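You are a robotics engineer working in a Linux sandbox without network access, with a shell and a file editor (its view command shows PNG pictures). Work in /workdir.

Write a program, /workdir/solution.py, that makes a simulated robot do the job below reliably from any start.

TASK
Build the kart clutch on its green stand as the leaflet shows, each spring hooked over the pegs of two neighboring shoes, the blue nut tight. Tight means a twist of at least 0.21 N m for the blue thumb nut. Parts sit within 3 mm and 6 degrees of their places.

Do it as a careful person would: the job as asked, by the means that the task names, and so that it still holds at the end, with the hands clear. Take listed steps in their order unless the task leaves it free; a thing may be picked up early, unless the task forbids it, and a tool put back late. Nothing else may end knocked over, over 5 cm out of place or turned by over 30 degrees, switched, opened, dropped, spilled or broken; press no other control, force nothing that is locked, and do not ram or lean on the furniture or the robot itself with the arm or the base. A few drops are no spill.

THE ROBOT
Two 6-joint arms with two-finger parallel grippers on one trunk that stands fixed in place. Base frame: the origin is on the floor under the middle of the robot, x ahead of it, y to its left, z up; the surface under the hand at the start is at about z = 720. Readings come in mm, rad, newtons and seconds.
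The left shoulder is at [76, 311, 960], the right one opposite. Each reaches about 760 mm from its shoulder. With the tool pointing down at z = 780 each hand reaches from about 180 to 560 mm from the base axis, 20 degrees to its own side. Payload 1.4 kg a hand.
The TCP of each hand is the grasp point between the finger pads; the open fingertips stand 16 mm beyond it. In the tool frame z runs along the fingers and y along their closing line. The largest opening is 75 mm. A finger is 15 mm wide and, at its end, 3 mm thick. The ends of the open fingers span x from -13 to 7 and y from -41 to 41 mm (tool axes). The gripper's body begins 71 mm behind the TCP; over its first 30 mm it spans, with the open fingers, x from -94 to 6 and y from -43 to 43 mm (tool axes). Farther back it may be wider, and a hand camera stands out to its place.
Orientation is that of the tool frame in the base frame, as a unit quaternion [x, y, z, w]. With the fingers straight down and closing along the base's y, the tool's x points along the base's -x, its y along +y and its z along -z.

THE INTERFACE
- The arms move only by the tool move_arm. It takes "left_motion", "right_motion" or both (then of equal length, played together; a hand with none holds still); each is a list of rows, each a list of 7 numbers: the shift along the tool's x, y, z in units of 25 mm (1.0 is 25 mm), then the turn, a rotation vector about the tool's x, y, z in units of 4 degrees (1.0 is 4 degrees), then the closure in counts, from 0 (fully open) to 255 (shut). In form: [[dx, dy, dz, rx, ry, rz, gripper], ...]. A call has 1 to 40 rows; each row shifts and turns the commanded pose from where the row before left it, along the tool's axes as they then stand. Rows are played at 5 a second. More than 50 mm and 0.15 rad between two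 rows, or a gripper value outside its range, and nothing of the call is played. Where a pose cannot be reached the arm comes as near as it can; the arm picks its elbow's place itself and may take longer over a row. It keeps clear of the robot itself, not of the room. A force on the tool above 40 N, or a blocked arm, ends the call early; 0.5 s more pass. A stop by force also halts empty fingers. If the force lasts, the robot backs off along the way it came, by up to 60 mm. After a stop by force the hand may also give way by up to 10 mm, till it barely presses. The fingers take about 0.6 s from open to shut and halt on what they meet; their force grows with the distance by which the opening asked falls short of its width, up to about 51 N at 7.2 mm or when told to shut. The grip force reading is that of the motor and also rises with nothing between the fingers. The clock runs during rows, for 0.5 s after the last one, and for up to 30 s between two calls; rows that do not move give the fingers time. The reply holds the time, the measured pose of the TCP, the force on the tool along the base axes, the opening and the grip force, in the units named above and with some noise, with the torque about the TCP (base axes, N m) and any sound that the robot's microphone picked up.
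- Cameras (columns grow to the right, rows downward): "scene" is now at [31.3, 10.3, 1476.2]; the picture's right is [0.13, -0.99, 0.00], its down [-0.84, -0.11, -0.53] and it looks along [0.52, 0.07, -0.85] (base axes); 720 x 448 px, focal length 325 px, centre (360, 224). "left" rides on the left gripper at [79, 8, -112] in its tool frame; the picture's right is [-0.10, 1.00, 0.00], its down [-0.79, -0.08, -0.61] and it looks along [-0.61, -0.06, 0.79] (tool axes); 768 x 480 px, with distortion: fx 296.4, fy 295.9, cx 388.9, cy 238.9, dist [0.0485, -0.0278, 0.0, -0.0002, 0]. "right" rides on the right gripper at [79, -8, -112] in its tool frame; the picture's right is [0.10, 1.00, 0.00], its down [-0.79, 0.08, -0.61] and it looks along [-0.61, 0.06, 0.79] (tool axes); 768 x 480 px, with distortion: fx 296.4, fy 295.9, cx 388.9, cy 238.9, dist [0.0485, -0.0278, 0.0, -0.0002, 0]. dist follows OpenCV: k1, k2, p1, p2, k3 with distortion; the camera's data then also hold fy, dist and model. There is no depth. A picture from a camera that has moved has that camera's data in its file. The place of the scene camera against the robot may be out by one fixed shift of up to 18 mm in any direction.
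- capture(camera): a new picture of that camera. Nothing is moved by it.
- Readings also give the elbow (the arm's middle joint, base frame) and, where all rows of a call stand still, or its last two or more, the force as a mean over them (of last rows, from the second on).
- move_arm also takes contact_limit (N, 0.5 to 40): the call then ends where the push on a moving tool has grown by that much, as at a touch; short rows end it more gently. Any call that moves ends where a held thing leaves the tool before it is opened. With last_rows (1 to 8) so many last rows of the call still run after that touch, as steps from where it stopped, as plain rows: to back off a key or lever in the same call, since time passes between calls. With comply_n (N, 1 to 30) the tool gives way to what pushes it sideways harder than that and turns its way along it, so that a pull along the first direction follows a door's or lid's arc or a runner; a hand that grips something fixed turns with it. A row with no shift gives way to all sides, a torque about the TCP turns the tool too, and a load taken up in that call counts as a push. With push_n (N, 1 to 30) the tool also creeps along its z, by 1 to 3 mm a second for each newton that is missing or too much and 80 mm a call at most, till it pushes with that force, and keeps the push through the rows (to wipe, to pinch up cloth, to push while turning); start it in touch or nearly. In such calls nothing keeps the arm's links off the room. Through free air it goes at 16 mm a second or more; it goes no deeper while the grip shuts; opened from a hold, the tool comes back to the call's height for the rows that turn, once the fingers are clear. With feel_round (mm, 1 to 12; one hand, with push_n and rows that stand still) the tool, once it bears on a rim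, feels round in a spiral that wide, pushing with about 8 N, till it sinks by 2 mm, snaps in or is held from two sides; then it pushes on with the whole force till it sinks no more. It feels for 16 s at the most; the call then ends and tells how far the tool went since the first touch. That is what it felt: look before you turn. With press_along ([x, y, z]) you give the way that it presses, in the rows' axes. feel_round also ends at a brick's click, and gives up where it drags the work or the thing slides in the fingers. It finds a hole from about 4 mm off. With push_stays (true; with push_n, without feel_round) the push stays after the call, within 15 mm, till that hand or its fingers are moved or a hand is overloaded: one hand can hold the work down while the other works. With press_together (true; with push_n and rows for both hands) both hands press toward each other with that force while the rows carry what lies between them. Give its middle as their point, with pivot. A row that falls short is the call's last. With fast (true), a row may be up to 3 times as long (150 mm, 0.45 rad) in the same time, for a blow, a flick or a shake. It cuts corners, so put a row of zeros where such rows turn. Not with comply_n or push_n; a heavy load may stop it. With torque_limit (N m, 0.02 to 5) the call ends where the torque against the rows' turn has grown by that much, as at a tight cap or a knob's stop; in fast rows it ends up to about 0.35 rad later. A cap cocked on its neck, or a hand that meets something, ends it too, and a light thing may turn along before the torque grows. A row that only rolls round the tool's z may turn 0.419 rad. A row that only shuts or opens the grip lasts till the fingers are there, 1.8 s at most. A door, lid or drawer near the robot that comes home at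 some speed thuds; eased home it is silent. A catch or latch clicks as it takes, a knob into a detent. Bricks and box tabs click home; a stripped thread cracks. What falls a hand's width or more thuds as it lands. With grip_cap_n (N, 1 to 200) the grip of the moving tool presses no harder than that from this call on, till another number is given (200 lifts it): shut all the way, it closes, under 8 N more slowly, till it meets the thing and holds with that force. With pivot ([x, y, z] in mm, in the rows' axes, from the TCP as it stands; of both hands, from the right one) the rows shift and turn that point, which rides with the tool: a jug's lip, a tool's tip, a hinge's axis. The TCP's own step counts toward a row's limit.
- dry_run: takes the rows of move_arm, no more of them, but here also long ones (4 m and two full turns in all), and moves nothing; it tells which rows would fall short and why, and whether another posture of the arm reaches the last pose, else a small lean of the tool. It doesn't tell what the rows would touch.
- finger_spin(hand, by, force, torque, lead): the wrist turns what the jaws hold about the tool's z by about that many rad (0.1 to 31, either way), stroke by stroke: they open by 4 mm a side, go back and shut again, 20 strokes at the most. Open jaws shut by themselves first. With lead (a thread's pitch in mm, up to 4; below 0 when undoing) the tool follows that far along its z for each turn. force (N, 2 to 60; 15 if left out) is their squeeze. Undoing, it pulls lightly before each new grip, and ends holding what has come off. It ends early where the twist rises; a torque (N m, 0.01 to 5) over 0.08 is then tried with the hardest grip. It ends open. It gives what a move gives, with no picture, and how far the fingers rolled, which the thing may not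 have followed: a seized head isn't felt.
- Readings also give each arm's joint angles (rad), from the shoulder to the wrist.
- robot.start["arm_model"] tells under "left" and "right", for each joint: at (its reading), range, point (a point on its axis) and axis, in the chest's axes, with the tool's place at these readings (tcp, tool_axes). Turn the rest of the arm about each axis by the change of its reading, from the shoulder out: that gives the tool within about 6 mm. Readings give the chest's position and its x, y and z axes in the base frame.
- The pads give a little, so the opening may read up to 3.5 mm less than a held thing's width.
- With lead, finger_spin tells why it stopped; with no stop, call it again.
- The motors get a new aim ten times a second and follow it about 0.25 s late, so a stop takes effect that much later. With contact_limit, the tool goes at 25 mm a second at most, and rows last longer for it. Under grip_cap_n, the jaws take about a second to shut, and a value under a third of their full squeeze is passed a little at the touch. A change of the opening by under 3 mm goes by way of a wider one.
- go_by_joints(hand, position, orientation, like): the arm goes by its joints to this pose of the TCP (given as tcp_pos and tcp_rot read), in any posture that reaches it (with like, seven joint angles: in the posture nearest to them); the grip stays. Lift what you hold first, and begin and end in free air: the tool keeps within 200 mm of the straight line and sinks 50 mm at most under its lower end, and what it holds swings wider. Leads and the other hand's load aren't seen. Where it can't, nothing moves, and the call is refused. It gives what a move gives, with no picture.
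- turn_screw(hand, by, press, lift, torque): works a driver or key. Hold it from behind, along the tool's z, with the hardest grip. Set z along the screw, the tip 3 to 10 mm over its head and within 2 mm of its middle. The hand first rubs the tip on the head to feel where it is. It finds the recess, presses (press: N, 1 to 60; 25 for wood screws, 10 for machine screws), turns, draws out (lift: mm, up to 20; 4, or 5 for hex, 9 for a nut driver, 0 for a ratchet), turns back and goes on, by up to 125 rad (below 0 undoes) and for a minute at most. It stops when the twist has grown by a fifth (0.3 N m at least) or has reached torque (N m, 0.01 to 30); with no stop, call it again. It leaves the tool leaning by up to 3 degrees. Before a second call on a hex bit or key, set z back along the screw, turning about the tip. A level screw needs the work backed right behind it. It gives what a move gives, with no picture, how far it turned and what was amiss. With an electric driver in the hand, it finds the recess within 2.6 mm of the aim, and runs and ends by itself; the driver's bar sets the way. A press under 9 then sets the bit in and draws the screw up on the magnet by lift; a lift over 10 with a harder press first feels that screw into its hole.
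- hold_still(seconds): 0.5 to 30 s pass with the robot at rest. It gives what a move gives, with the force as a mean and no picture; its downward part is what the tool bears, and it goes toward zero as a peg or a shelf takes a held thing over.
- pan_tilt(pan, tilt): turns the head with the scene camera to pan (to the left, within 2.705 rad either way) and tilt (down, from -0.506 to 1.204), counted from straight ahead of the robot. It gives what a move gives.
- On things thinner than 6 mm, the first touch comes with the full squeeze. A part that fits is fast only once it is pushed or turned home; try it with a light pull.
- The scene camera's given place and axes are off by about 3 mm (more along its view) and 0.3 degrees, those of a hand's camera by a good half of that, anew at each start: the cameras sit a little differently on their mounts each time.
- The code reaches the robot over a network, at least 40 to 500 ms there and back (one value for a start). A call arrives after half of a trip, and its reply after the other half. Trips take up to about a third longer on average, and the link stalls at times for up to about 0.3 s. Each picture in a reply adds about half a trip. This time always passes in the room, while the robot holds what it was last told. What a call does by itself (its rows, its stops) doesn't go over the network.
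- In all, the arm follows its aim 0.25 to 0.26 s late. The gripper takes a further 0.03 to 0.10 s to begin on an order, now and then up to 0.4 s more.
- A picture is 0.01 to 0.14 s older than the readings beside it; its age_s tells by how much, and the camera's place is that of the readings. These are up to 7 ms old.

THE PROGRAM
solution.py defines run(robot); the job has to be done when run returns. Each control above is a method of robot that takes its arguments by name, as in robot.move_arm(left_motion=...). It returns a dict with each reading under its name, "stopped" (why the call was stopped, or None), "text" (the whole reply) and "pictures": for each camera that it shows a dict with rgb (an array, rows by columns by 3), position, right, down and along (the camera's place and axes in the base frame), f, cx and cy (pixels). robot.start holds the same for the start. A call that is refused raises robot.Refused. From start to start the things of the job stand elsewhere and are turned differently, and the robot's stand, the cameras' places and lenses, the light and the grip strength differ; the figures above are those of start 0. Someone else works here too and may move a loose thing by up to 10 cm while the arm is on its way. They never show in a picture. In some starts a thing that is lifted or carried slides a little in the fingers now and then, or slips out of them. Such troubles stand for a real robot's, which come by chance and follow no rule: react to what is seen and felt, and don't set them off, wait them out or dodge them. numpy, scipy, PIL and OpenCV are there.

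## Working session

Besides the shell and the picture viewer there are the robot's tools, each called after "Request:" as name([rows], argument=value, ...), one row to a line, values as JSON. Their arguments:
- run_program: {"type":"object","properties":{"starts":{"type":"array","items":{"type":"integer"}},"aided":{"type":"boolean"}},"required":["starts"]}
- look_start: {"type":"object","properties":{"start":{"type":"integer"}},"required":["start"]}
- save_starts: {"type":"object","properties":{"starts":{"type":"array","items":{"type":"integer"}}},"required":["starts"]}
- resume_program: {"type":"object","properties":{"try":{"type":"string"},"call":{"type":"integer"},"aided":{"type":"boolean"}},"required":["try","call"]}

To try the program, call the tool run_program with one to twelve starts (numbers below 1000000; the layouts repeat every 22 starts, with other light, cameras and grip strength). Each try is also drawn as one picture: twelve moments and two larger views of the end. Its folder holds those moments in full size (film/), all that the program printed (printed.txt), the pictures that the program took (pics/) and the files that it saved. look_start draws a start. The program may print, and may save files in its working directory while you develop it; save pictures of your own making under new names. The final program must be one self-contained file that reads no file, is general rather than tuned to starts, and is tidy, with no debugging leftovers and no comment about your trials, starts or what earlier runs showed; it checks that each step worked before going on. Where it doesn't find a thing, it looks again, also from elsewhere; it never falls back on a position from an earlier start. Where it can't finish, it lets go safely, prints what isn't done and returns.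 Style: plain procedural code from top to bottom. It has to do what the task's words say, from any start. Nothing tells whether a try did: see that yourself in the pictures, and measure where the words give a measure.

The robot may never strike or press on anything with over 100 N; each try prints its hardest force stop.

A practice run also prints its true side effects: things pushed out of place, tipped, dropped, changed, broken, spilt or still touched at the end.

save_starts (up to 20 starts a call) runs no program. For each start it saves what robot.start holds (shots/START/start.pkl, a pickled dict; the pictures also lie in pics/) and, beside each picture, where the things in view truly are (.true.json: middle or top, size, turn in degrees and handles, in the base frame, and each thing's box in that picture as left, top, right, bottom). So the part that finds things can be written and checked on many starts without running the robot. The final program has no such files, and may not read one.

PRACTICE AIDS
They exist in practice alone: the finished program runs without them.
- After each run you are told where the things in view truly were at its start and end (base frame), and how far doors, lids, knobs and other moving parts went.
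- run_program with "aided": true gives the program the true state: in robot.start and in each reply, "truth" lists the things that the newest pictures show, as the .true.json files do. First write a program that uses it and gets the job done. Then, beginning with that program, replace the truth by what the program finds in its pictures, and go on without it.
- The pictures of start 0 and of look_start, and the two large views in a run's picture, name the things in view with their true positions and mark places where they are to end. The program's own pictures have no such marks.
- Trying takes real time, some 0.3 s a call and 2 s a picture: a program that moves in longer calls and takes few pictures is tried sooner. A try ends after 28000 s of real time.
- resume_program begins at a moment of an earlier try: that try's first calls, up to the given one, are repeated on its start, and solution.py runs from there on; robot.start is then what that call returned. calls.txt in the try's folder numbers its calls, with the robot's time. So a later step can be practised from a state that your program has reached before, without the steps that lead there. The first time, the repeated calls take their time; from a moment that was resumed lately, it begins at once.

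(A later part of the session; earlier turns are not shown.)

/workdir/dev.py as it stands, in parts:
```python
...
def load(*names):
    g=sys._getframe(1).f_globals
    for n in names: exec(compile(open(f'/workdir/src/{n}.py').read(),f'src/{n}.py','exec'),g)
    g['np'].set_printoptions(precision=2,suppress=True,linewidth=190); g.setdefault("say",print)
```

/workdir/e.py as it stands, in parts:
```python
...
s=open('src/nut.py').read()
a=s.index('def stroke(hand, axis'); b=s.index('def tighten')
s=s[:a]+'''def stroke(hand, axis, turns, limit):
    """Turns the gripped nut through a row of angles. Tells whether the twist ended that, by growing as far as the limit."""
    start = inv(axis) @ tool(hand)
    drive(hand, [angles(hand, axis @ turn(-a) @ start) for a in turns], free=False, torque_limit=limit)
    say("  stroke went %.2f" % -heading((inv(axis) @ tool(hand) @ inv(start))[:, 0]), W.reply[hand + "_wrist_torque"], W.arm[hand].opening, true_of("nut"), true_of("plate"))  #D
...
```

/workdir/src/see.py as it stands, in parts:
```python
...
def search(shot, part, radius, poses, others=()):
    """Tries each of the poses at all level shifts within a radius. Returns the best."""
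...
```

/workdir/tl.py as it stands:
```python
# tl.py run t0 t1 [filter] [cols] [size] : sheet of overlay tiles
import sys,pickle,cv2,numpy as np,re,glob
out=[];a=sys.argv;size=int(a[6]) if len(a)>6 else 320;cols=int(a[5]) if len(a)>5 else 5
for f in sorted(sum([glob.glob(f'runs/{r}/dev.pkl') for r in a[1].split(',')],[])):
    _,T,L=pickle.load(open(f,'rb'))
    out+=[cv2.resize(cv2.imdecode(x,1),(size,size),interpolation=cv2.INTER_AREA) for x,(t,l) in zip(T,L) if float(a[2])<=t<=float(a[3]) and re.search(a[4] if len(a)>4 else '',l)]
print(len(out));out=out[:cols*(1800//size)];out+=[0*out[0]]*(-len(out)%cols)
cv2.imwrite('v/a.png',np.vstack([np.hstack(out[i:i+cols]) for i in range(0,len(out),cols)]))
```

```bash
cd /workdir && for s in 88 90 91 92 94 98 104 106; do echo "== $s"; grep -E "roll |FAKE|SETBACK|seek|relay spring" runs/023_start$s/log.txt | grep -v "does not go on" | cut -c1-100 | head -14; done
```

```text
== 88
 242 seek shoe [737.69 -53.57 720.  ] False
 251 seek shoe [737.65 -53.53 720.  ] False
 257 seek shoe [766.72 332.42 720.  ] False
 278 seek shoe [ 201.91 -165.09  720.02] True
 920   roll 5 1.001 [0, 0, 0, 0]
 920   FAKE
 922 relay spring inf
 968   roll 45 1.349 [46, 0, 0, 0]
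 968   FAKE
 971 relay spring inf
1011   roll 40 1.283 [42, 0, 0, 0]
1014 relay spring inf
1053   roll 40 1.317 [45, 0, 0, 0]
1056 relay spring inf
== 90
 944   roll -5 1.003 [0, 0, 0, 0]
 944   FAKE
 946 relay spring inf
 997   roll 50 1.719 [54, 0, 0, 0]
 997   FAKE
1000 relay spring inf
1042   roll 45 1.396 [45, 0, 0, 0]
1044 relay spring inf
1084   roll 45 1.390 [45, 0, 0, 0]
1087 relay spring inf
1119 SETBACK the spring is not where it was
1128 seek spring [480.24 358.26 720.  ] False
1147 seek spring [ 542.66 -242.18  720.  ] False
1175 seek spring [477.91 364.67 720.  ] False
== 91
 493 SETBACK the shoe is not where it was
 503 seek shoe [271.12  88.38 720.  ] False
 523 seek shoe [205.24  89.24 720.  ] True
1017   roll 5 1.003 [0, 0, 0, 0]
1017   FAKE
1020 relay spring inf
1070   roll -45 1.403 [45, 0, 0, 0]
1070   FAKE
1072 relay spring inf
1115   roll 45 1.733 [135, 0, 0, 0]
1118 relay spring inf
1150 SETBACK the spring is not where it was
1159 seek spring [421.77 233.86 720.  ] False
1177 seek spring [ 519.41 -295.66  720.  ] False
== 92
1153   roll 5 1.002 [4, 0, 0, 0]
1153   FAKE
1155 relay spring inf
1196   roll 5 1.002 [0, 0, 0, 0]
1196   FAKE
1198 relay spring inf
1238   roll 30 1.135 [34, 0, 0, 0]
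1240 relay spring inf
1279   roll -45 1.619 [136, 0, 0, 0]
1282 relay spring inf
1325   roll 45 1.359 [43, 0, 0, 0]
1327 relay spring inf
1367   roll 45 1.388 [46, 0, 0, 0]
1370 relay spring inf
== 94
 859   roll -5 1.004 [0, 0, 0, 0]
 863 relay spring inf
 911   roll 0 1.000 [1, 0, 0, 0]
 992   roll -10 1.008 [0, 0, 0, 0]
 995 relay spring inf
1034 SETBACK the spring is not where it was
1045 seek spring [270.87  39.36 720.  ] False
1063 seek spring [310.61  -4.1  720.  ] True
1082   roll 5 1.002 [0, 0, 0, 0]
1169   roll -5 1.006 [0, 0, 0, 0]
1172 relay spring inf
1220   roll -10 1.002 [0, 0, 0, 0]
1293   roll 0 1.000 [0, 0, 0, 1]
1297 relay spring inf
== 98
1099   roll -10 1.001 [0, 0, 0, 0]
1099   FAKE
1102 relay spring inf
1156   roll 5 1.002 [0, 0, 0, 0]
1156   FAKE
1159 relay spring inf
1194 SETBACK the spring is not where it was
1204 seek spring [447.81 356.11 720.  ] False
1228 seek spring [ 619.06 -312.33  720.  ] False
1256 seek spring [448.   364.95 720.  ] False
1286 seek spring [443.48 364.3  720.  ] False
1308 seek spring [448.89 364.4  720.  ] False
1331 seek spring [444.08 355.9  720.  ] False
1365 seek spring [ 560.36 -306.23  720.  ] False
== 104
 139 SETBACK the spacer is not where it was
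 148 seek spacer [521.03 350.9  720.02] False
 168 seek spacer [579.68 363.03 720.03] True
1412   roll 0 1.000 [0, 0, 0, 0]
1412   FAKE
1414 relay spring inf
1454 SETBACK the spring is not where it was
1462 seek spring [346.96 -33.83 720.  ] False
1481 seek spring [ 609.8  -244.62  720.  ] False
1493 seek spring [347.5  -29.39 720.  ] False
1511 seek spring [ 501.89 -243.46  720.  ] False
1561 seek spring [ 500.47 -250.45  720.  ] False
1598 seek spring [ 606.39 -247.37  720.  ] False
1615 seek spring [ 553.79 -232.25  720.  ] False
== 106
 890   roll 0 1.000 [0, 0, 0, 0]
 893 relay spring inf
 937   roll -5 1.002 [1, 0, 0, 0]
1004   roll 5 1.000 [0, 1, 0, 0]
1007 relay spring inf
1042 SETBACK the spring is not where it was
1053 seek spring [286.84   2.04 720.01] False
1072 seek spring [ 602.05 -231.06  720.  ] False
1084 seek spring [319.11  46.69 720.01] True
1108   roll 0 1.000 [0, 0, 0, 0]
1164   roll -5 1.002 [0, 0, 0, 0]
1166 relay spring inf
1205   roll 5 1.003 [0, 0, 1, 0]
1258 relay spring inf
```

```bash
cd /workdir && python3 lg.py 023_start105 | cut -c1-200 | head -40; grep -E "TRUTH" runs/023_start105/log.txt | tail -2 | cut -c1-900; ls runs/023_start105 runs/023_start105/film | head -40
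```

```text
== 023_start105

149 spacer l29.6 t24 g(0.3,0.5,-0.4) h0.72(1.0,0.2,0.2) M0 p1 z0.6 S0.56(-0.9,-0.0,-0.4)
197 plate l27.2 t57 g(-0.9,0.1,0.5) h0.53(-4.1,0.5,-0.8)
     229 STOP left stopped in row 9 (left hand): the held thing left the tool
     229 SETBACK the plate slipped out of the fingers
     265 seek plate [668.58   4.38 720.06] True
265 plate r27.2 t51 g(1.4,-0.8,0.5) h0.58(0.1,0.0,-0.3) relay
322 plate r27.2 t24 g(1.6,1.2,-0.0) h0.65(0.2,0.1,-0.1) M0 p1 z-0.1 S0.66(-0.1,0.1,0.3)
365 shoe r30.4 t12 g(-0.8,0.1,-1.6) h0.75(1.9,0.1,0.4) M3 p1 z0.5 S0.76(-0.4,0.1,0.2)
410 shoe r30.4 t-24 g(-0.6,-0.1,0.4) h0.66(-0.7,-0.1,0.0)
     428 STOP right stopped in row 8 (right hand): the held thing left the tool
     428 SETBACK the shoe slipped out of the fingers
     443 seek shoe [ 277.77 -207.4   720.  ] True
443 shoe r30.4 t0 g(0.6,-0.5,-0.5) h0.75(-0.3,0.1,0.2) relay
477 shoe r30.4 t-12 g(-1.0,0.7,-0.2) h0.69(-1.2,-0.0,0.1) M0 H0.71(-0.3,-0.0,1.5) p1 z-0.5 S0.75(0.0,-0.0,-0.0)
521 shoe r30.4 t12 g(-1.1,-0.6,-0.6) h0.75(0.0,0.1,0.3) relay
560 shoe r30.4 t-24 g(-1.0,-0.4,0.2) h0.70(-0.0,-0.1,0.0) M2 p1 z-0.3 S0.77(0.1,-0.2,-0.0)
603 shoe r2.7 t45 g(3.2,1.2,0.4) h0.76(0.4,0.0,-0.3) relay
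     629 STOP right stopped in row 12 (right hand): the held thing left the tool
     629 SETBACK the shoe slipped out of the fingers
     645 seek shoe [ 518.64 -240.06  720.  ] False
     649 seek shoe [ 788.57 -314.39  720.  ] False
     759 SETBACK the shoe cannot be found
     759 seek shoe [ 788.57 -314.39  720.  ] False
     777 seek shoe [ 518.85 -239.83  720.  ] False
     781 seek shoe [ 791.24 -313.49  720.  ] False
     892 SETBACK the shoe cannot be found
     892 seek shoe [ 791.24 -313.49  720.  ] False
     910 seek shoe [ 518.86 -239.45  720.  ] False
     914 seek shoe [ 791.25 -313.51  720.  ] False
     1024 SETBACK the shoe cannot be found
     1024 seek shoe [ 791.25 -313.51  720.  ] False
     1042 seek shoe [ 518.92 -239.33  720.  ] False
     1046 seek shoe [ 791.71 -314.33  720.  ] False
     1156 SETBACK the shoe cannot be found
     1156 seek shoe [ 791.71 -314.33  720.  ] False
     1175 seek shoe [ 518.65 -238.94  720.  ] False
     1179 seek shoe [ 791.58 -314.22  720.  ] False
     1290 SETBACK the shoe cannot be found
1290 TRUTH plate (0 0 47) y3 t0; shoe r33 a4 z55 y3 t0; shoe r33 a4 z55 y3 t0; shoe r33 a4 z55 y3 t0
1423 TRUTH plate (0 0 47) y3 t0; shoe r33 a4 z55 y3 t0; shoe r33 a4 z55 y3 t0; shoe r33 a4 z55 y3 t0
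runs/023_start105:
calls.pkl
calls.txt
dev.pkl
film
film.png
log.txt
pics
printed.txt
snaps.pkl
solution.py

runs/023_start105/film:
00_0s.png
01_60s.png
02_114s.png
03_205s.png
04_328s.png
05_435s.png
06_636s.png
07_812s.png
08_1000s.png
09_1166s.png
10_1299s.png
11_1565s.png
```

```bash
cd /workdir && cat src/mot.py src/dbg.py src/hand.py
```

```text
# How far each joint lags behind its command: bare friction, more for each N m that it bears, and the sag for each N m.
FRICTION = np.array([[4.8, 5, 3, 13.5, 11.3, 13.5], [0, 2.4, 3, 9, 13, 0], [0, -0.3, -0.6, 0, -17, 0]]) * 1e-3
STIFFNESS = np.array([80.0, 80, 80, 10, 10, 10])
SURVEY = [(300, 480, 930, -5, 0, 0), (480, 470, 930, 30, -20, 0), (450, 350, 900, 15, 70, 0), (520, 280, 930, 35, 0, 10), (320, 290, 920, -5, -60, 0),
          (400, 150, 900, 5, -90, -10), (500, 80, 930, 30, 10, 0), (300, 60, 920, -5, 30, 10), (380, 100, 880, 20, 80, 0)]
PARK = (220, 560, 960, 0, 0, 0)


class Setback(Exception):
    """A step did not work out; the job looks again and has another go."""


def counts(opening):
    return float(np.clip(255 * (1 - opening / 75), 0, 255))


def read_joints(reply, hand):
    """The motor angles, sharpened by the finer reading of the tool's place."""
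    q = joints(reply, hand)
    T, P, A = chain(hand, q)
    seen = read_pose(reply, hand)
    J = np.vstack([np.eye(6) / 7e-4, np.cross(A, T[:3, 3] - P).T / 0.1, A.T / 1e-3])
    r = np.r_[np.zeros(6), (seen[:3, 3] - T[:3, 3]) / 0.1, rotvec(seen[:3, :3] @ T[:3, :3].T) / 1e-3]
    return q + np.linalg.lstsq(J, r, rcond=None)[0]


def follow(arm, q):
    """Keeps track of the side of its backlash on which each joint rests."""
    arm.slack = np.clip(arm.slack + (q - arm.q) / 2e-3, -1, 1)
    arm.q = q


def note(reply):
    for hand, arm in W.arm.items():
        follow(arm, read_joints(reply, hand))
        arm.opening = reply[hand + "_opening"]
    W.reply = reply
    return reply


def tool(hand):
    return true_tool(hand, W.arm[hand].q, W.arm[hand].slack)


def row(A, B):
    D = inv(A) @ B
    return np.round(np.r_[D[:3, 3] / 25, np.degrees(rotvec(D[:3, :3])) / 4], 3)


def gripping(hand, width):
    """Whether the fingers stand as far apart as they do on something of this width."""
    return max(width - 4.5, 0.45 * width) < W.arm[hand].opening < width + 3


def send(hand, rows, **options):
    """Has rows played. Tells whether all of them were; if not, the arms' commands begin anew from where they stand."""
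    reply = note(W.robot.move_arm(**{hand + "_motion": rows}, **options))
    stopped = reply["stopped"] or "out of reach" in reply["text"]
    if stopped:
        say("STOP", hand, reply["stopped"], [l for l in reply["text"].split("\n") if not l.startswith(("left", "right", "chest", "head", "t:", "stopped"))])  #D
        for side, arm in W.arm.items():
            arm.aim, arm.doubt = fk(side, arm.q), 0.6
    return not stopped


def play(hand, aims, **options):
    """Commands a list of joint angles, one a row. Tells whether all of them were played."""
    arm = W.arm[hand]
    rows, last = [], ik(hand, arm.aim)
    for q in aims:
        q = np.clip(q, np.maximum(LIMITS[:, 0] + 0.005, [-9, -9, 0.33, -9, -9, -9]), LIMITS[:, 1] - 0.005)
        whole = row(arm.aim, fk(hand, q))
        n = max(1, math.ceil(np.linalg.norm(whole[:3]) * 25 / 46), math.ceil(np.radians(np.linalg.norm(whole[3:]) * 4) / 0.138))
        for k in range(1, n + 1):
            step = row(arm.aim, fk(hand, last + (q - last) * k / n))
            rows.append(step.tolist() + [arm.grip])
            arm.aim = arm.aim @ pose(rot(np.radians(4 * step[3:])), 25 * step[:3])
        last = q
    rows += [[0.0] * 6 + [arm.grip]] * 3
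    for first in range(0, len(rows), 40):
        done = send(hand, rows[first:first + 40], **options)
        if arm.held and not gripping(hand, arm.hold.width):
            name, arm.held, arm.load, W.last_seen = arm.held.kind, None, 0.0, tool(hand)[:3, 3]
            raise Setback("the %s slipped out of the fingers" % name)
        if not done:
            return False
    return True


def sag(hand, q):
    """How far the joints have to be led to bear the arm and its load."""
    T, P, A = chain(hand, q + W.model[hand][:6])
    lever = np.cross(A, T[:3, 3] - P)[:, 2] * 1e-3
    return FRICTION[2] * gravity_torque(hand, q) + lever * W.arm[hand].load / STIFFNESS


def lead(hand, path):
    """Aims for a path of motor angles: each joint is led by its friction, in the way that it moves, and by its share of the load."""
    arm = W.arm[hand]
    aims, at = [], arm.q.copy()
    for q in path:
        moves = abs(q - at) > 1.2e-3
        arm.way = np.where(moves, np.sign(q - at), arm.way)
        at = np.where(moves, q, at)
        aims.append(q + arm.way * (arm.friction + FRICTION[1] * abs(gravity_torque(hand, q))) + sag(hand, q))
    return aims


def drive(hand, path, free=True, **options):
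    """Follows a path of motor angles. In free air, what is left of the way improves the figures for friction and for the commanded pose."""
    arm = W.arm[hand]
    start = arm.q  #D
    done = play(hand, lead(hand, path), **options)
    DRIVES.append((hand, start, path[-1], ik(hand, arm.aim), arm.q, arm.way, arm.load, 0, free and done, len(path), arm.friction.copy()))  #D
    if done and free:
        miss = path[-1] - arm.q
        arm.friction = np.clip(arm.friction + 0.06 * np.clip(miss, -0.005, 0.005) * arm.way, FRICTION[0] - 0.005, FRICTION[0] + 0.005)
        gain = max(arm.doubt, 0.6 * ramp(abs(miss).max(), 0.01, 0.025)) / max(1, abs(miss).max() / 0.04)
        arm.aim, arm.doubt = fk(hand, ik(hand, arm.aim) - gain * miss), max(0.2, 0.7 * arm.doubt)
    return done


def eased(length, angle, step):
    """Shares of a way, row by row, that start and end gently."""
    n = math.ceil(max(length / step, angle / 0.125) * 1.25) + 1
    speed = np.minimum(1, np.minimum(np.arange(1, n + 1) / 2, np.arange(n, 0, -1) ** 1.5 / 6))
    return np.cumsum(speed) / speed.sum()


def joint_path(hand, a, b, step=44.0):
    T = [fk(hand, a + (b - a) * k / 4) for k in range(5)]
    length = max(np.linalg.norm(q[:3, 3] - p[:3, 3]) for p, q in zip(T, T[1:])) * 4
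    angle = max(np.linalg.norm(rotvec(p[:3, :3].T @ q[:3, :3])) for p, q in zip(T, T[1:])) * 4
    return [a + (b - a) * s for s in eased(length, max(angle, 0.8 * abs(b - a).max()), step)]


def angles(hand, T):
    """Motor angles for a tool pose; one that lies too far out is drawn in toward the shoulder."""
    inward = unit(np.r_[[60, 300 * SIDE[hand]] - T[:2, 3], 0])
    for pull in range(0, 120, 3):
        q = motor_angles(hand, shifted(T, pull * inward))
        if q is not None and q[2] > 0.38:
            break
    if margin(q) < -0.3:
        raise Setback("the arm does not reach there")
    return q


def line(hand, A, B, step):
    """Motor angles along a straight way between two tool poses; slower where the elbow has to swing far for it."""
    shift, spin = B[:3, 3] - A[:3, 3], rotvec(B[:3, :3] @ A[:3, :3].T)
    length = max(np.linalg.norm(shift), 200 * abs(angles(hand, A)[2] - angles(hand, B)[2]))
    return [angles(hand, pose(rot(spin * s) @ A[:3, :3], A[:3, 3] + shift * s)) for s in eased(length, np.linalg.norm(spin), step)]


def move(hand, T, step=20.0, **options):
    return drive(hand, line(hand, tool(hand), T, step), **options)


def set_grip(hand, opening):
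    W.arm[hand].grip = counts(opening)
    for _ in range(2):
        if send(hand, [[0.0] * 6 + [W.arm[hand].grip]]):
            return


def relax(hand):
    """Aims the arm at where it is, so that it no longer presses."""
    play(hand, [W.arm[hand].q + sag(hand, W.arm[hand].q)])


def open_clear(hand, opening):
    """Opens the fingers, and wider if they come to rest on something between them."""
    set_grip(hand, opening)
    if W.arm[hand].opening > opening + 1.5:
        say("WIDER", opening, W.arm[hand].opening)  #D
        set_grip(hand, W.arm[hand].opening + 6)


def posture(hand, x, y, z, tilt, roll, lean):
    s = SIDE[hand]
    R = tool_axes(math.atan2(s * (y - 300), x - 60), math.radians(tilt)) @ rot([math.radians(lean) * s, 0, 0]) @ rot([0, 0, math.radians(roll) * s])
    return ik(hand, pose(R, [x, y * s, z]))


def swing(hand, q):
    return drive(hand, joint_path(hand, W.arm[hand].q, q))


def shoot(camera):
    pic = W.robot.capture(camera=camera)["pictures"][camera]
    K, dist = lens(pic)
    shot = SimpleNamespace(hand=camera, rgb=pic["rgb"], K=K, dist=dist, C=W.head @ camera_pose(pic), given=camera_pose(pic))
    if camera in SIDE:
        arm = W.arm[camera]
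        shot.q, shot.slack, shot.scatter, shot.opening = arm.q, arm.slack, np.zeros(6), arm.opening
        if camera not in W.mount:
            return shot
        shot.C = model_camera(shot)[0]
    return prepare(shot)


def wake(robot):
    W.robot, W.reply, W.mount, W.head = robot, robot.start, {}, np.eye(4)
    W.things, W.built, W.tried, W.relays, W.last_seen = [], [], [], 0, None
    W.model = {hand: MODEL_MEAN.copy() for hand in SIDE}
    W.arm = {}
    for hand in SIDE:
        q = read_joints(robot.start, hand)
        W.arm[hand] = SimpleNamespace(q=q, aim=fk(hand, q), slack=np.zeros(6), way=np.ones(6), friction=FRICTION[0].copy(), doubt=0.4,
                                      grip=0.0, opening=75.0, load=0.0, held=None, parked=True)


def nominal_mount(shots):
    """Where a hand's camera is said to sit on its tool; the places given with its pictures are all out by one shift."""
    tools = [fk(s.hand, s.q) for s in shots]
    A = np.vstack([np.c_[T[:3, :3], np.eye(3)] for T in tools] + [0.15 * np.eye(6)[3:]])
    place = np.linalg.lstsq(A, np.concatenate([s.given[:3, 3] - T[:3, 3] for s, T in zip(shots, tools)] + [np.zeros(3)]), rcond=None)[0][:3]
    return pose(Rotation.from_matrix([T[:3, :3].T @ s.given[:3, :3] for s, T in zip(shots, tools)]).mean().as_matrix(), place)


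def survey():
    """Takes pictures of the bench from many postures and calibrates both arms with them."""
    shots = []
    for hand in SIDE:
        swing(hand, posture(hand, *PARK))
    for hand in SIDE:
        own = []
        for view in SURVEY:
            swing(hand, posture(hand, *view))
            own.append(shoot(hand))
        swing(hand, posture(hand, *PARK))
        W.mount[hand] = nominal_mount(own)
        measure_mount(own)
        for s in own:
            s.C = model_camera(s)[0]
        shots += own
    used = calibrate(shots)
    say("calibrated", used)  #D
    return [prepare(s) for s in shots]
import pickle, os, time, glob, traceback
np.set_printoptions(precision=2, suppress=True, linewidth=190)
TILES = []
DEV = SimpleNamespace(calls=0, n=0, live=False, truth=None)
def say(*a): print('%4.0f' % (W.reply['t'] if hasattr(W, 'reply') else 0), *a, **({'file': DEV.log, 'flush': True} if DEV.live else {}))
def show(s, group, others=(), label='', size=320, around=None):
    P = visible_edges(s, group, others)[0]
    uv = project(s, P) if len(P) > 3 else project(s, np.array([middle(g) for g in group]))
    box = uv if around is None else project(s, apply(group[0].T, at_height(arc(14), around)))
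    c = (box.min(0) + box.max(0)) / 2; h = max((box.max(0) - box.min(0)).max() / 2 + 10, 25); sc = size / 2 / h
    M = np.array([[sc, 0, size / 2 - sc * c[0]], [0, sc, size / 2 - sc * c[1]]])
    im = cv2.warpAffine(np.asarray(s.rgb, np.uint8), M, (size, size), flags=cv2.INTER_CUBIC); im = (255 * (im / 255.) ** .7).astype(np.uint8)
    for p in (uv @ M[:, :2].T + M[:, 2])[:len(P)]: cv2.circle(im, tuple(np.round(p * 16).astype(int)), 9, (0, 255, 255), -1, cv2.LINE_AA, 4)
    cv2.putText(im, '%d t%d %s' % (len(TILES), W.reply['t'] if hasattr(W, 'reply') else 0, label), (3, 14), 0, .5, (255, 0, 255), 1, cv2.LINE_AA)
    TILES.append(cv2.imencode('.jpg', im[..., ::-1], [1, 85])[1]); LABELS.append((W.reply['t'] if hasattr(W, 'reply') else 0, label))
LABELS = []
def true_of(word): return [(x["centre"], x["yaw"]) for x in (DEV.truth or []) if word in x["name"]]
def frame_turn():
    """My frame's turn against the true one, from the first truth."""
    if not hasattr(DEV, "turned"):
        pairs = [(middle(p)[:2], np.array(x["centre"][:2])) for p in DEV.first for x in DEV.first_truth if p.kind in x["name"] and np.linalg.norm(middle(p)[:2] - x["centre"][:2]) < 35]
        A = cv2.estimateAffinePartial2D(*np.float32(pairs).transpose(1, 0, 2).copy(), ransacReprojThreshold=5)[0]
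        DEV.turned = -heading(A[:, 0]); say("frame turn %.1f" % math.degrees(DEV.turned), len(pairs))
    return DEV.turned
def truth_report():
    if not hasattr(DEV, "first"): DEV.first = [thing(p.kind, p.T.copy()) for p in W.things]
    if not DEV.truth or not W.built: return
    S = W.built[0].T; out = []
    hub = next((x for k in ("plate", "bush", "drum", "spacer") for x in DEV.truth if k in x["name"] and any(p.kind == k for p in W.built)), None)
    if hub is None: return
    S = turn(heading(S[:, 0]) - frame_turn(), np.r_[hub["centre"][:2], 720])
    for x in DEV.truth:
        p = apply(inv(S), x["centre"])
        if np.hypot(*p[:2]) > 60: continue
        name = x["name"].split()[-1]; yaw = x["yaw"] - math.degrees(heading(S[:, 0]))
        if np.hypot(*p[:2]) > 15: out.append("%s r%.0f a%.0f z%.0f y%.0f" % (name, np.hypot(*p[:2]), (math.degrees(heading(p)) + 20) % 90 - 20, p[2], (yaw + 20) % 90 - 20) + " t%d" % x["tilt"])
        else: out.append("%s (%.0f %.0f %.0f) y%.0f" % (name, *p, (yaw + 180) % 360 - 180) + " t%d" % x["tilt"])
    say("TRUTH", "; ".join(sorted(out)))
def final_truth():
    if not DEV.truth: return
    for hand in SIDE:
        S = W.built[0].T[:3, 3]; az = heading(S - [60, 300 * SIDE[hand], 0]); T = pose(tool_axes(az, 0.5), S + [-110 * math.cos(az), -110 * math.sin(az), 70])
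        if strain(hand, T) < math.inf: travel(hand, T); shoot(hand); truth_report()
def sounds(): return [l for l in W.reply["text"].split("\n") if not l.startswith(("left", "right", "chest", "head", "t:"))]
def tiles(name, T=None, cols=6, size=320):
    t = [cv2.resize(cv2.imdecode(x, 1), (size, size), interpolation=cv2.INTER_AREA) for x in (TILES if T is None else T)]; t += [0 * t[0]] * (-len(t) % cols)
    cv2.imwrite(name, np.vstack([np.hstack(t[i:i + cols]) for i in range(0, len(t), cols)]))
class Proxy:
    def __init__(self, robot): self.r = robot; self.start = robot.start; self.Refused = robot.Refused
    def __getattr__(self, name):
        def call(**kw):
            out = getattr(self.r, name)(**kw); DEV.calls += 1; DEV.truth = out.get('truth', DEV.truth)
            if name != 'capture':
                DEV.heard = [l for l in out['text'].split('\n') if not l.startswith(('left', 'right', 'chest', 'head', 't:', 'stops so far'))]
                if DEV.heard and not out['stopped']: say('HEARD', DEV.heard)
            CALLS.append((DEV.calls, name, kw, {k: v for k, v in out.items() if k not in ('pictures', 'truth')}, {h: ik(h, a.aim) for h, a in getattr(W, 'arm', {}).items()})); return out
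        return call
def harness(robot):
    DEV.first_truth = robot.start.get("truth"); DEV.live = True; DEV.log = open('log.txt', 'w'); return Proxy(robot)
def flat_state():
    index = list(W.things) + [a.held for a in W.arm.values() if a.held]
    at = lambda p: next(i for i, o in enumerate(index) if o is p)
    s = {k: v for k, v in vars(W).items() if k not in ('robot', 'reply', 'things', 'built', 'arm')}
    arms = {h: {**vars(a), 'held': at(a.held) if a.held else None} for h, a in W.arm.items()}
    return s, [{k: v for k, v in vars(p).items() if k != 'shape'} for p in index], len(W.things), [at(p) for p in W.built], arms
def unflatten(state):
    s, parts, n, built, arms = state
    vars(W).update(s); index = [thing(p['kind'], p['T']) for p in parts]
    for a, p in zip(index, parts): vars(a).update(p)
    W.things, W.built = index[:n], [index[i] for i in built]
    W.arm = {h: SimpleNamespace(**{**a, 'held': None if a['held'] is None else index[a['held']]}) for h, a in arms.items()}
SNAPS = []; JPG = {}
def snap(label, shot, *args):
    if not DEV.live: return
    if not hasattr(shot, 'key'): shot.key = len(JPG); JPG[shot.key] = cv2.imencode('.jpg', np.asarray(shot.rgb, np.uint8)[..., ::-1], [1, 96, cv2.IMWRITE_JPEG_SAMPLING_FACTOR, cv2.IMWRITE_JPEG_SAMPLING_FACTOR_444])[1]
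    SNAPS.append((W.reply['t'], label, args, pickle.dumps(({k: v for k, v in vars(shot).items() if k not in ('rgb', 'soft', 'free')}, flat_state()))))
def unsnap(snaps, jpg, i):
    t, label, args, blob = snaps[i]; s, state = pickle.loads(blob); unflatten(state); W.reply = {'t': t}
    return prepare(SimpleNamespace(**s, rgb=cv2.imdecode(jpg[s['key']], 1)[..., ::-1]))
CKS = []; CALLS = []; DRIVES = []
def checkpoint(this):
    CKS.append(pickle.dumps((DEV.calls, {k: v for k, v in W.reply.items() if k not in ('pictures', 'text', 'truth')}, flat_state()))); say('#', DEV.calls, this.kind); truth_report()
    if this.kind == globals().get('STOP_AT'): raise SystemExit
def restore(robot):
    if 'RESUME' not in globals(): return False
    DEV.calls, reply, state = pickle.loads(RESUME[0]); unflatten(state); W.robot, W.reply = robot, reply
    say('resumed', DEV.calls); return True
if 'run' in globals():
    real_run = globals().get('experiment', run)
    def run(robot):
        try: real_run(robot)
        except SystemExit: pass
        except Exception: print(traceback.format_exc()[-700:]); say(traceback.format_exc())
        finally:
            say('end, cpu %.0f' % time.process_time()); pickle.dump((CKS, TILES, LABELS), open('dev.pkl', 'wb')); pickle.dump((CALLS, DRIVES), open('calls.pkl', 'wb')); pickle.dump((SNAPS, JPG), open('snaps.pkl', 'wb'))
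def slab(*levels):
    """Corners of a convex piece, from rectangles given as (z, x0, x1, y0, y1)."""
    return np.array([[x, y, z] for z, x0, x1, y0, y1 in levels for x in (x0, x1) for y in (y0, y1)], float)


TIP = np.array([0.0, 0.0, 16.0])
FINGER = [slab((16, -6.5, 6.5, 0, 3), (-16, -35, 7.5, 0, 8)), slab((-16, -35, 7.5, 0, 8), (-42, -60, 8, 0, 21), (-53, -86, 8, 0, 26), (-70, -92, 8, 0, 26))]
FINGER_OUTLINE = np.array([[-31.1, 0, -20], [-21.1, 0, -3], [-5.5, 0, 16], [6, 0, 16], [6, 2.75, 16], [7.5, 4.15, 1], [7.5, 6.6, -13], [7.5, 13.75, -30]]) + [0, 37.9, 0]
BODY = [slab((-61, -92, 8, -40, 40), (-101, -94, 8, -43, 43)), slab((-100, -80, -8, -36, 36), (-200, -80, -8, -36, 36)),
        slab((-108, 0, 86, -21, 21), (-136, 0, 86, -21, 21)), slab((-108, 86, 94, -21, 21), (-136, 86, 98, -21, 21))]
FACES = [np.unique(ConvexHull(piece).equations.round(6), axis=0) for piece in FINGER + BODY]


def gripper_corners(opening):
    fingers = [(piece + [0, opening / 2, 0]) * [1, side, 1] for side in (1, -1) for piece in FINGER]
    return fingers + BODY


def clearance(T, opening, cloud):
    """About how far the gripper at a pose stays from the bench and from a cloud of points."""
    gap = apply(T, np.vstack(gripper_corners(opening)))[:, 2].min() - TABLE
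    p = apply(inv(T), cloud)
    p[:, 1] = abs(p[:, 1])
    for k, faces in enumerate(FACES):
        offsets = faces[:, 3] - (faces[:, 1] * opening / 2 if k < len(FINGER) else 0)
        gap = (p @ faces[:, :3].T + offsets).max(1).min(initial=gap)
    return gap


def too_near(T, gap):
    """How far the gripper at a pose has to go forward to keep a gap to the plate that the arms stand on, and to all above it."""
    p = apply(T, np.vstack(BODY[:3]))
    return np.minimum(155 + gap - p[:, 0], 2 * (410 + gap - abs(p[:, 1]))).max(initial=0)
```

```bash
cd /workdir && python3 tl.py '023_start105' 600 660 . 5 300 >/dev/null; ls v/a.png; awk '$1>=600 && $1<=650' runs/023_start105/log.txt | cut -c1-170
```

```text
v/a.png
 603   stand 0.67 [508.11 -38.54 719.98] [-0.39  0.85 -0.02] [ 0.01 -0.05  0.01] yaws [0.6 3.5 1.2 0.4] [0.1 0.7 0.4]
 603   seated 0.77 [ 0.1  -0.22 -0.03] tilt 3.8
 603 # 244 shoe
 603 TRUTH plate (0 0 47) y3 t0; shoe r33 a4 z55 y3 t0; shoe r33 a4 z55 y3 t0; shoe r33 a4 z55 y3 t0
 603 pick shoe [ 672.91 -221.68  720.01] right w 2.7 tilt 45 way -120 cost 8.1
 621   down [ 2.63  2.14 -0.11]
 622   grip 2.3 2.7 58.1 [3.17 1.2  0.37]
 622   held 0.76 [ 0.36  0.   -0.3 ] [ 0.    0.26 -1.44] least 0.30 FRESH
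 625 # 254 shoe
 625 TRUTH plate (0 0 47) y3 t0; shoe r33 a4 z55 y3 t0; shoe r33 a4 z55 y3 t0; shoe r33 a4 z55 y3 t0
 625 relay shoe inf
 629 STOP right stopped in row 12 (right hand): the held thing left the tool; the commanded pose is now the measured one []
 629 SETBACK the shoe slipped out of the fingers
 629 # 255 shoe
 629 TRUTH plate (0 0 47) y3 t0; shoe r33 a4 z55 y3 t0; shoe r33 a4 z55 y3 t0; shoe r33 a4 z55 y3 t0
 645 seek shoe [ 518.64 -240.06  720.  ] False
 649 seek shoe [ 788.57 -314.39  720.  ] False
```

View /workdir/v/a.png

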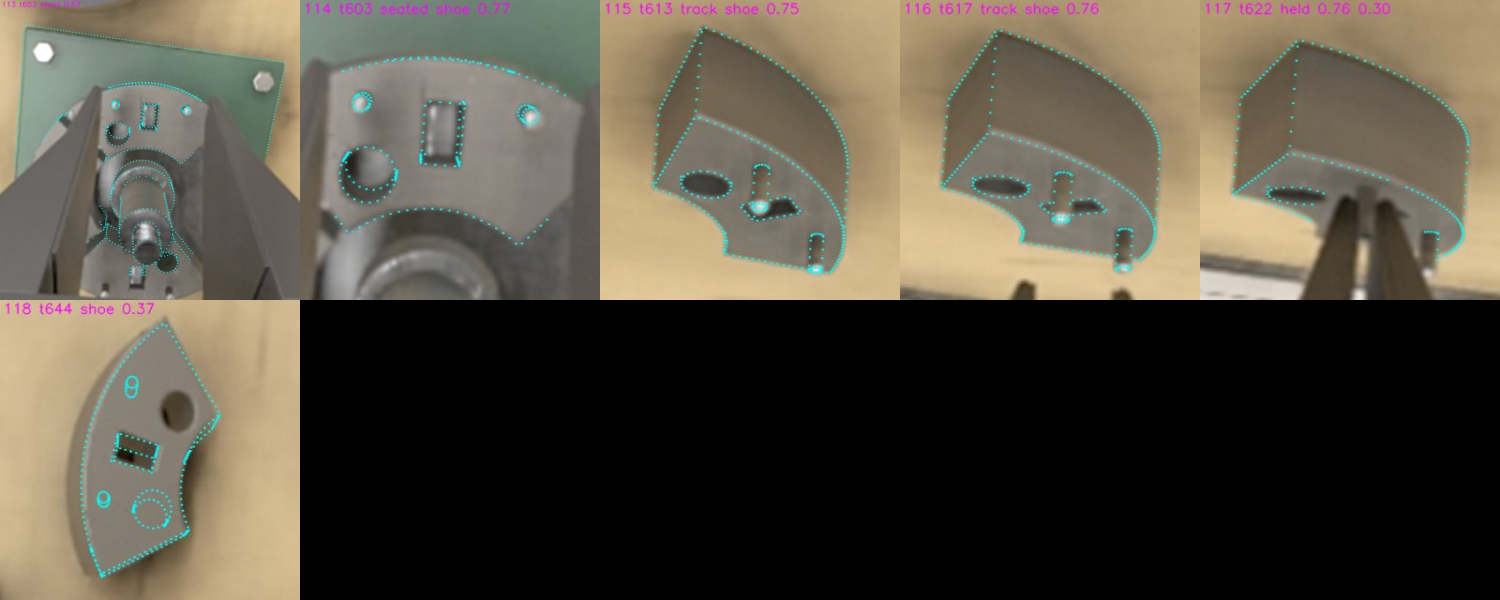

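```bash
cd /workdir && cat > t88.py <<'EOF'
import glob,re,sys
n=0;tot=0
for f in sorted(glob.glob('runs/*/log.txt')):
    L=open(f).read().split('\n'); tot+=1
    picks=sum(' pick ' in l[:12] for l in L)
    out=[]
    for i,l in enumerate(L):
        if 'slipped out' in l and 'SETBACK' in l:
            pk=next((x for x in L[i::-1] if ' pick ' in x[:12]),'')
            m=re.search(r'w (\S+) tilt (\S+)',pk)
            t0=pk.split()[0] if pk else '0'
            nxt=next((x for x in L[i+1:] if ' pick ' in x[:12] or 'cannot be found' in x),'')
            out.append('%s@%s+%d w%s t%s -> %s'%(l.split()[3],t0,int(l.split()[0])-int(t0),m and m[1],m and m[2],'LOST' if 'cannot' in nxt else 'ok'))
    if out: print(f.split('/')[1],picks,'|',' | '.join(out))
print(tot)
EOF
python3 t88.py
```

```text
016_start1 27 | weight@721+20 w8.8 t51 -> ok
016_start3 2 | nut@234+404 w31.8 t12 -> LOST
016_start4 3 | nut@296+436 w31.8 t24 -> LOST
016_start5 40 | shoe@816+17 w2.7 t24 -> ok
018_start29 27 | shoe@568+26 w30.4 t12 -> ok
019_start18 34 | shoe@338+34 w30.4 t12 -> ok
019_start55 6 | spacer@298+26 w29.6 t12 -> ok
021_start55 29 | plate@225+20 w27.2 t0 -> ok
021_start61 32 | shoe@611+20 w30.4 t12 -> ok
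022_start61 33 | spring@1236+29 w45.5 t36 -> ok
022_start85 28 | shoe@748+30 w2.7 t51 -> ok
023_start101 32 | bush@1455+24 w24.7 t12 -> ok
023_start105 11 | plate@197+32 w27.2 t57 -> ok | shoe@410+18 w30.4 t-24 -> ok | shoe@603+26 w2.7 t45 -> LOST
88
```

```bash
cd /workdir && cat tl.py; cat > t89.py <<'EOF'
import pickle,cv2,numpy as np,re
T=[]
for s,t0,t1 in ((88,960,1110),(90,1030,1140),(91,1060,1170),(98,1140,1210),(104,1400,1470)):
    C,TI,L=pickle.load(open(f'runs/023_start{s}/dev.pkl','rb'))
    sel=[cv2.resize(cv2.imdecode(x,1),(230,230),interpolation=cv2.INTER_AREA) for x,(t,l) in zip(TI,L) if t0<=t<=t1 and re.search('spring|held',l)]
    sel=sel[-8:]; sel+=[0*sel[0]]*(8-len(sel)); T.append(np.hstack(sel))
cv2.imwrite('v/a.png',np.vstack(T))
EOF
python3 t89.py
```

```text
# tl.py run t0 t1 [filter] [cols] [size] : sheet of overlay tiles
import sys,pickle,cv2,numpy as np,re,glob
out=[];a=sys.argv;size=int(a[6]) if len(a)>6 else 320;cols=int(a[5]) if len(a)>5 else 5
for f in sorted(sum([glob.glob(f'runs/{r}/dev.pkl') for r in a[1].split(',')],[])):
    _,T,L=pickle.load(open(f,'rb'))
    out+=[cv2.resize(cv2.imdecode(x,1),(size,size),interpolation=cv2.INTER_AREA) for x,(t,l) in zip(T,L) if float(a[2])<=t<=float(a[3]) and re.search(a[4] if len(a)>4 else '',l)]
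print(len(out));out=out[:cols*(1800//size)];out+=[0*out[0]]*(-len(out)%cols)
cv2.imwrite('v/a.png',np.vstack([np.hstack(out[i:i+cols]) for i in range(0,len(out),cols)]))
```

View /workdir/v/a.png

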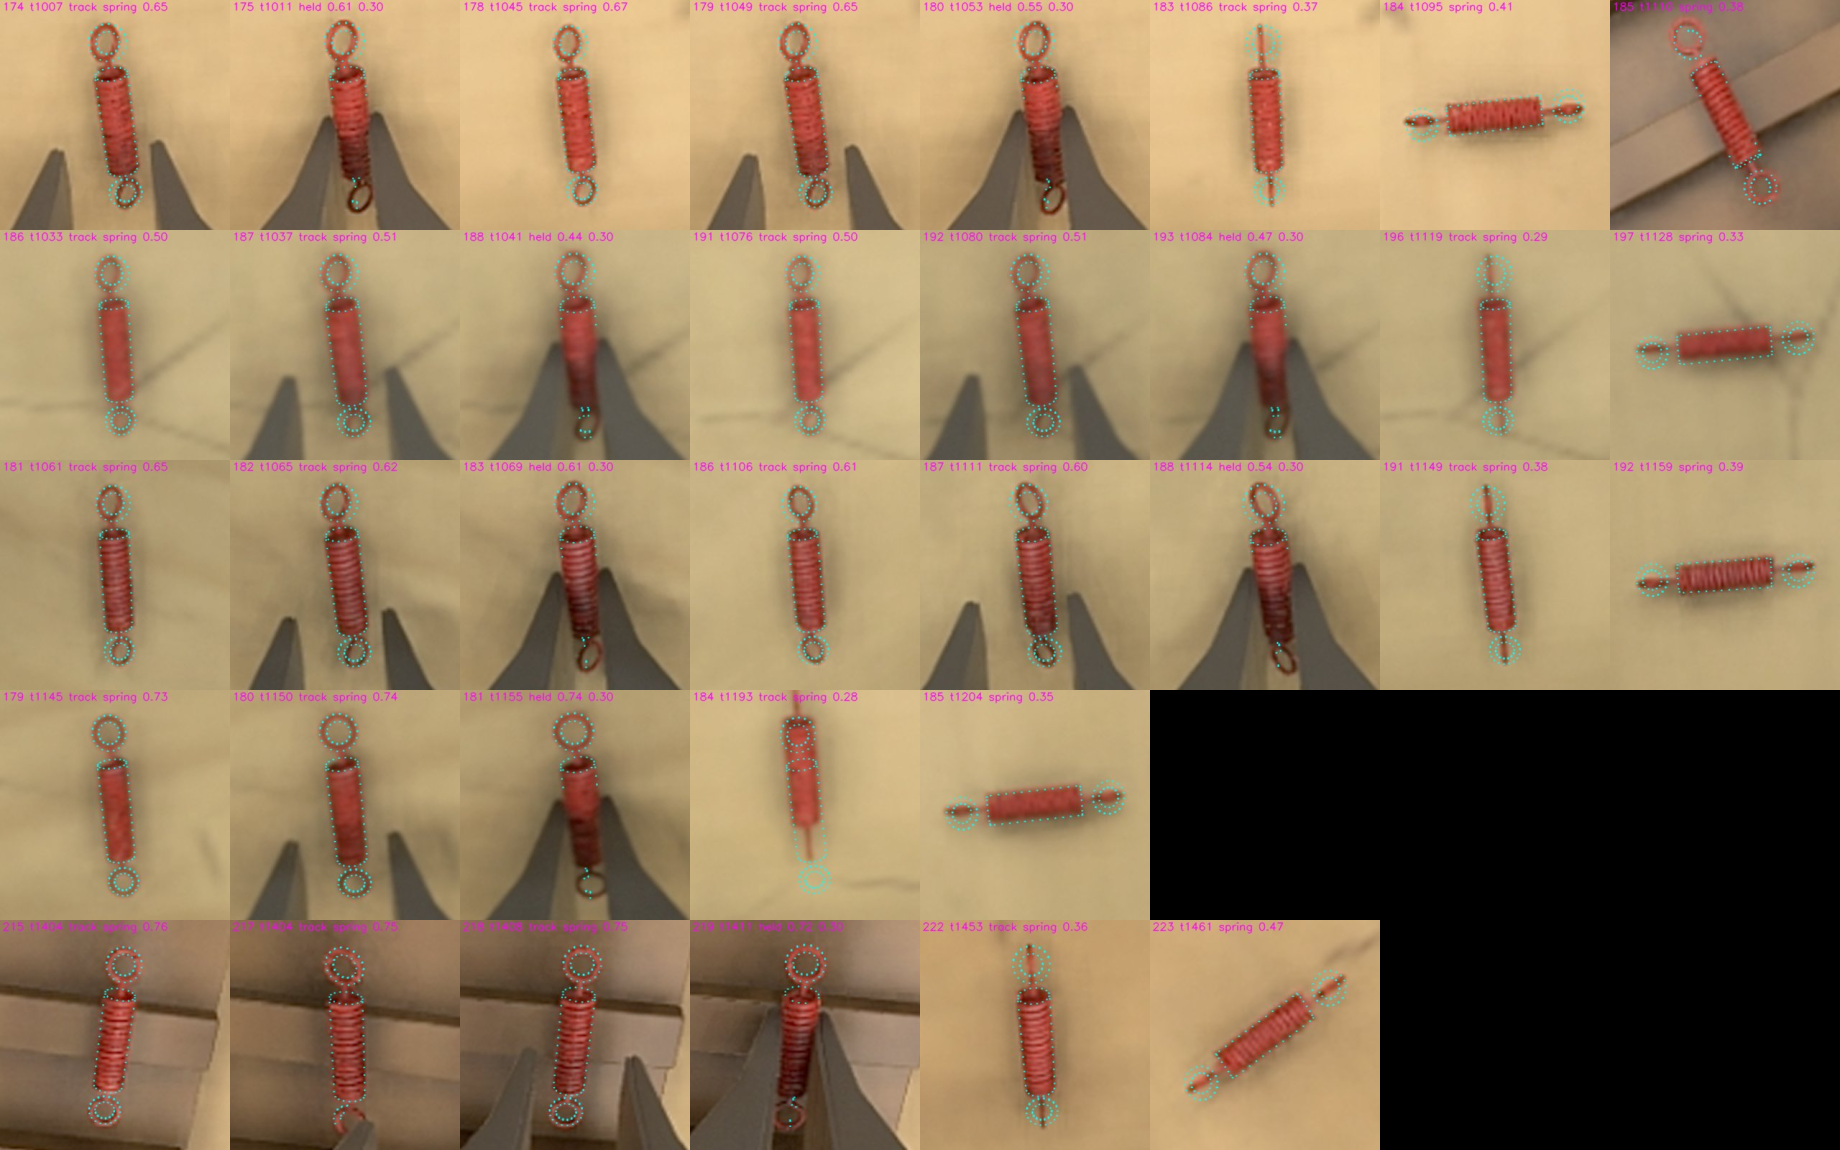

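```bash
cd /workdir && rm -rf src_023 && cp -r src src_023 && cat src/kin.py | head -130; cat dev.py sub.py mk.sh; cat src/e9.py
```

```text
import itertools
import math
from types import SimpleNamespace

import numpy as np
import cv2
from scipy.spatial import ConvexHull
from scipy.spatial.distance import cdist
from scipy.spatial.transform import Rotation

SIDE = {"left": 1.0, "right": -1.0}
LIMITS = np.array([[-2.583, 3.019], [-1.535, 2.059], [0.035, 3.054], [-1.535, 1.535], [0.035, 3.106], [-2.059, 2.059]])
UP = np.array([0.0, 0.0, 1.0])


def unit(v):
    v = np.asarray(v, float)
    return v / np.linalg.norm(v)


def rot(v):
    return cv2.Rodrigues(np.asarray(v, float))[0]


def rotvec(R):
    return Rotation.from_matrix(R).as_rotvec()


def pose(R=None, p=(0, 0, 0)):
    T = np.eye(4)
    if R is not None:
        T[:3, :3] = R
    T[:3, 3] = p
    return T


def inv(T):
    return np.linalg.inv(T)


def apply(T, pts):
    return np.asarray(pts, float) @ T[:3, :3].T + T[:3, 3]


def shifted(T, by):
    return pose(T[:3, :3], T[:3, 3] + by)


def heading(v):
    return math.atan2(v[1], v[0])


def wrap(a):
    return (a + math.pi) % (2 * math.pi) - math.pi


def geometry(hand):
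    s = SIDE[hand]
    points = np.array([[60, 300 * s, 960], [80, 300 * s, 960], [80, 300 * s, 1224], [20, 300 * s, 1469], [20, 300 * s, 1543], [20, 300 * s, 1543]], float)
    axes = np.array([[0, 0, -s], [0, 1, 0], [0, 1, 0], [0, 1, 0], [-s, 0, 0], [0, 1, 0]], float)
    tool = pose(np.array([[1, 0, 0], [0, 0, s], [0, -s, 0]], float).T, [64, 133.7 * s, 1543])
    return points, axes, tool


def chain(hand, q):
    points, axes, tool = geometry(hand)
    T = np.eye(4)
    P, A = [], []
    for p, a, angle in zip(points, axes, q):
        P.append(apply(T, p))
        A.append(T[:3, :3] @ a)
        R = rot(a * angle)
        T = T @ pose(R, p - R @ p)
    return T @ tool, np.array(P), np.array(A)


def fk(hand, q):
    return chain(hand, q)[0]


def ik(hand, T):
    """Joint angles (elbow up) for a tool pose, or None."""
    s = SIDE[hand]
    w = T[:3, 3] - 44 * T[:3, 0] - 166.3 * T[:3, 2] - [60, 300 * s, 960]
    az = math.atan2(w[1], w[0])
    R = rot([0, 0, -az]) @ T[:3, :3]
    z = R[:, 2]
    q5 = math.acos(np.clip(-s * z[1], -1, 1))
    pitch = math.atan2(z[0], z[2]) % (2 * math.pi)
    r = math.hypot(w[0], w[1]) - 20 - 74 * math.sin(pitch)
    h = w[2] - 74 * math.cos(pitch)
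    fore, bend = math.hypot(60, 245), math.atan2(60, 245)
    c = (r * r + h * h - 264 ** 2 - fore ** 2) / (2 * 264 * fore)
    if abs(c) > 1:
        return None
    e = math.acos(c)
    q2 = math.atan2(r, h) - math.atan2(fore * math.sin(e), 264 + fore * math.cos(e))
    q3 = e + bend
    x = rot([s * q5, 0, 0]) @ rot([0, -pitch, 0]) @ R[:, 0]
    return np.array([-s * az, q2, q3, wrap(pitch - q2 - q3), q5, math.atan2(-x[2], x[0])])


def margin(q):
    if q is None:
        return -1.0
    return min(np.min(q - LIMITS[:, 0]), np.min(LIMITS[:, 1] - q), q[2] - 0.42, q[1] + 0.47)


def tool_axes(azimuth, tilt=0.0, roll=0.0):
    """Fingers down, leaning by tilt toward azimuth, camera at the back, then rolled about the fingers."""
    return rot([0, 0, azimuth]) @ rot([0, -tilt, 0]) @ np.diag([-1.0, 1.0, -1.0]) @ rot([0, 0, roll])


def joints(reply, hand):
    return np.delete(np.array(reply[hand + "_joint angles"], float), 2)


def read_pose(reply, hand):
    return pose(Rotation.from_quat(reply[hand + "_tcp_rot"]).as_matrix(), reply[hand + "_tcp_pos"])


def camera_pose(pic):
    R = np.array([pic["right"], pic["down"], pic["along"]], float).T
    u, _, vt = np.linalg.svd(R)
    return pose(u @ vt, pic["position"])
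import pickle,glob,time,sys
def load(*names):
    g=sys._getframe(1).f_globals
    for n in names: exec(compile(open(f'/workdir/src/{n}.py').read(),f'src/{n}.py','exec'),g)
    g['np'].set_printoptions(precision=2,suppress=True,linewidth=190); g.setdefault("say",print)
def sub(f,*pairs):
    s=open(f'/workdir/src/{f}.py').read()
    for a,b in pairs:
        assert s.count(a)==1,(f,a,s.count(a)); s=s.replace(a,b)
    open(f'/workdir/src/{f}.py','w').write(s)
#!/usr/bin/env python3
# mk.sh [final] [stop=kind] [resume=run:call] [extra=file]
import sys,pickle,py_compile
opt=dict((a.split('=')+[''])[:2] for a in sys.argv[1:])
parts=[open(f'/workdir/src/{n}.py').read().strip('\n') for n in 'kin cal shape hand see find mot know plan act fix nut job'.split() if __import__('os').path.exists(f'/workdir/src/{n}.py')]
if 'extra' in opt: parts.append(open(f"/workdir/src/{opt['extra']}.py").read())
s='\n\n\n'.join(parts)+'\n'
if 'final' in opt:
    out=[]
    for l in s.split('\n'):
        if l.endswith('#D'): continue
        out.append(l[4:-len('  #U')] if l.endswith('  #U') else l)
    s='\n'.join(out)
else:
    s+='\n\n'+open('/workdir/src/dbg.py').read()+f"STOP_AT={opt.get('stop')!r}\n"
    if 'resume' in opt:
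        r,c=opt['resume'].split(':');cks=pickle.load(open(f'/workdir/runs/{r}/dev.pkl','rb'))[0]
        s+='RESUME=%r\n'%[k for k in cks if pickle.loads(k)[0]==int(c)]
open('/workdir/solution.py','w').write(s);py_compile.compile('/workdir/solution.py',doraise=True)
STEPS[:] = [STEP[k] for k in ("spacer", "plate", "bush", "washer", "nut")]
slow_stroke = stroke
def yaws(): return [(k, [x["yaw"] for x in DEV.truth if k in x["name"]]) for k in ("spacer", "plate", "bush", "washer", "nut")], [x["centre"][2] for x in DEV.truth if "nut" in x["name"]]
def quick(hand, axis, length, limit):
    start = inv(axis) @ tool(hand)
    done = drive(hand, [angles(hand, axis @ turn(-length * s) @ start) for s in eased(0, length, 1)], free=False, torque_limit=limit)
    went = -heading((inv(axis) @ tool(hand) @ inv(start))[:, 0])
    say("  quick", done, "went %.2f" % went, W.reply[hand + "_wrist_torque"], W.arm[hand].opening, yaws())
    return done, went
def stroke(hand, axis, length, level):
    key = [x["centre"][0] for x in DEV.first_truth if "spacer" in x["name"]][0]
    limit = MODES.get(int(key), 0.3)
    say("  before", limit, yaws())
    if not limit:
        out = slow_stroke(hand, axis, length, level); say("  after", yaws()); return out
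    done, went = quick(hand, axis, length, limit)
    if done: return level, False
    note(W.robot.hold_still(seconds=1)); say("  still", W.reply[hand + "_wrist_torque"], yaws())
    DEV.stops = getattr(DEV, "stops", 0) + 1
    return level, DEV.stops >= 3
MODES = {611: 0, 573: 0.3, 424: 0.22, 366: 0.3}
```

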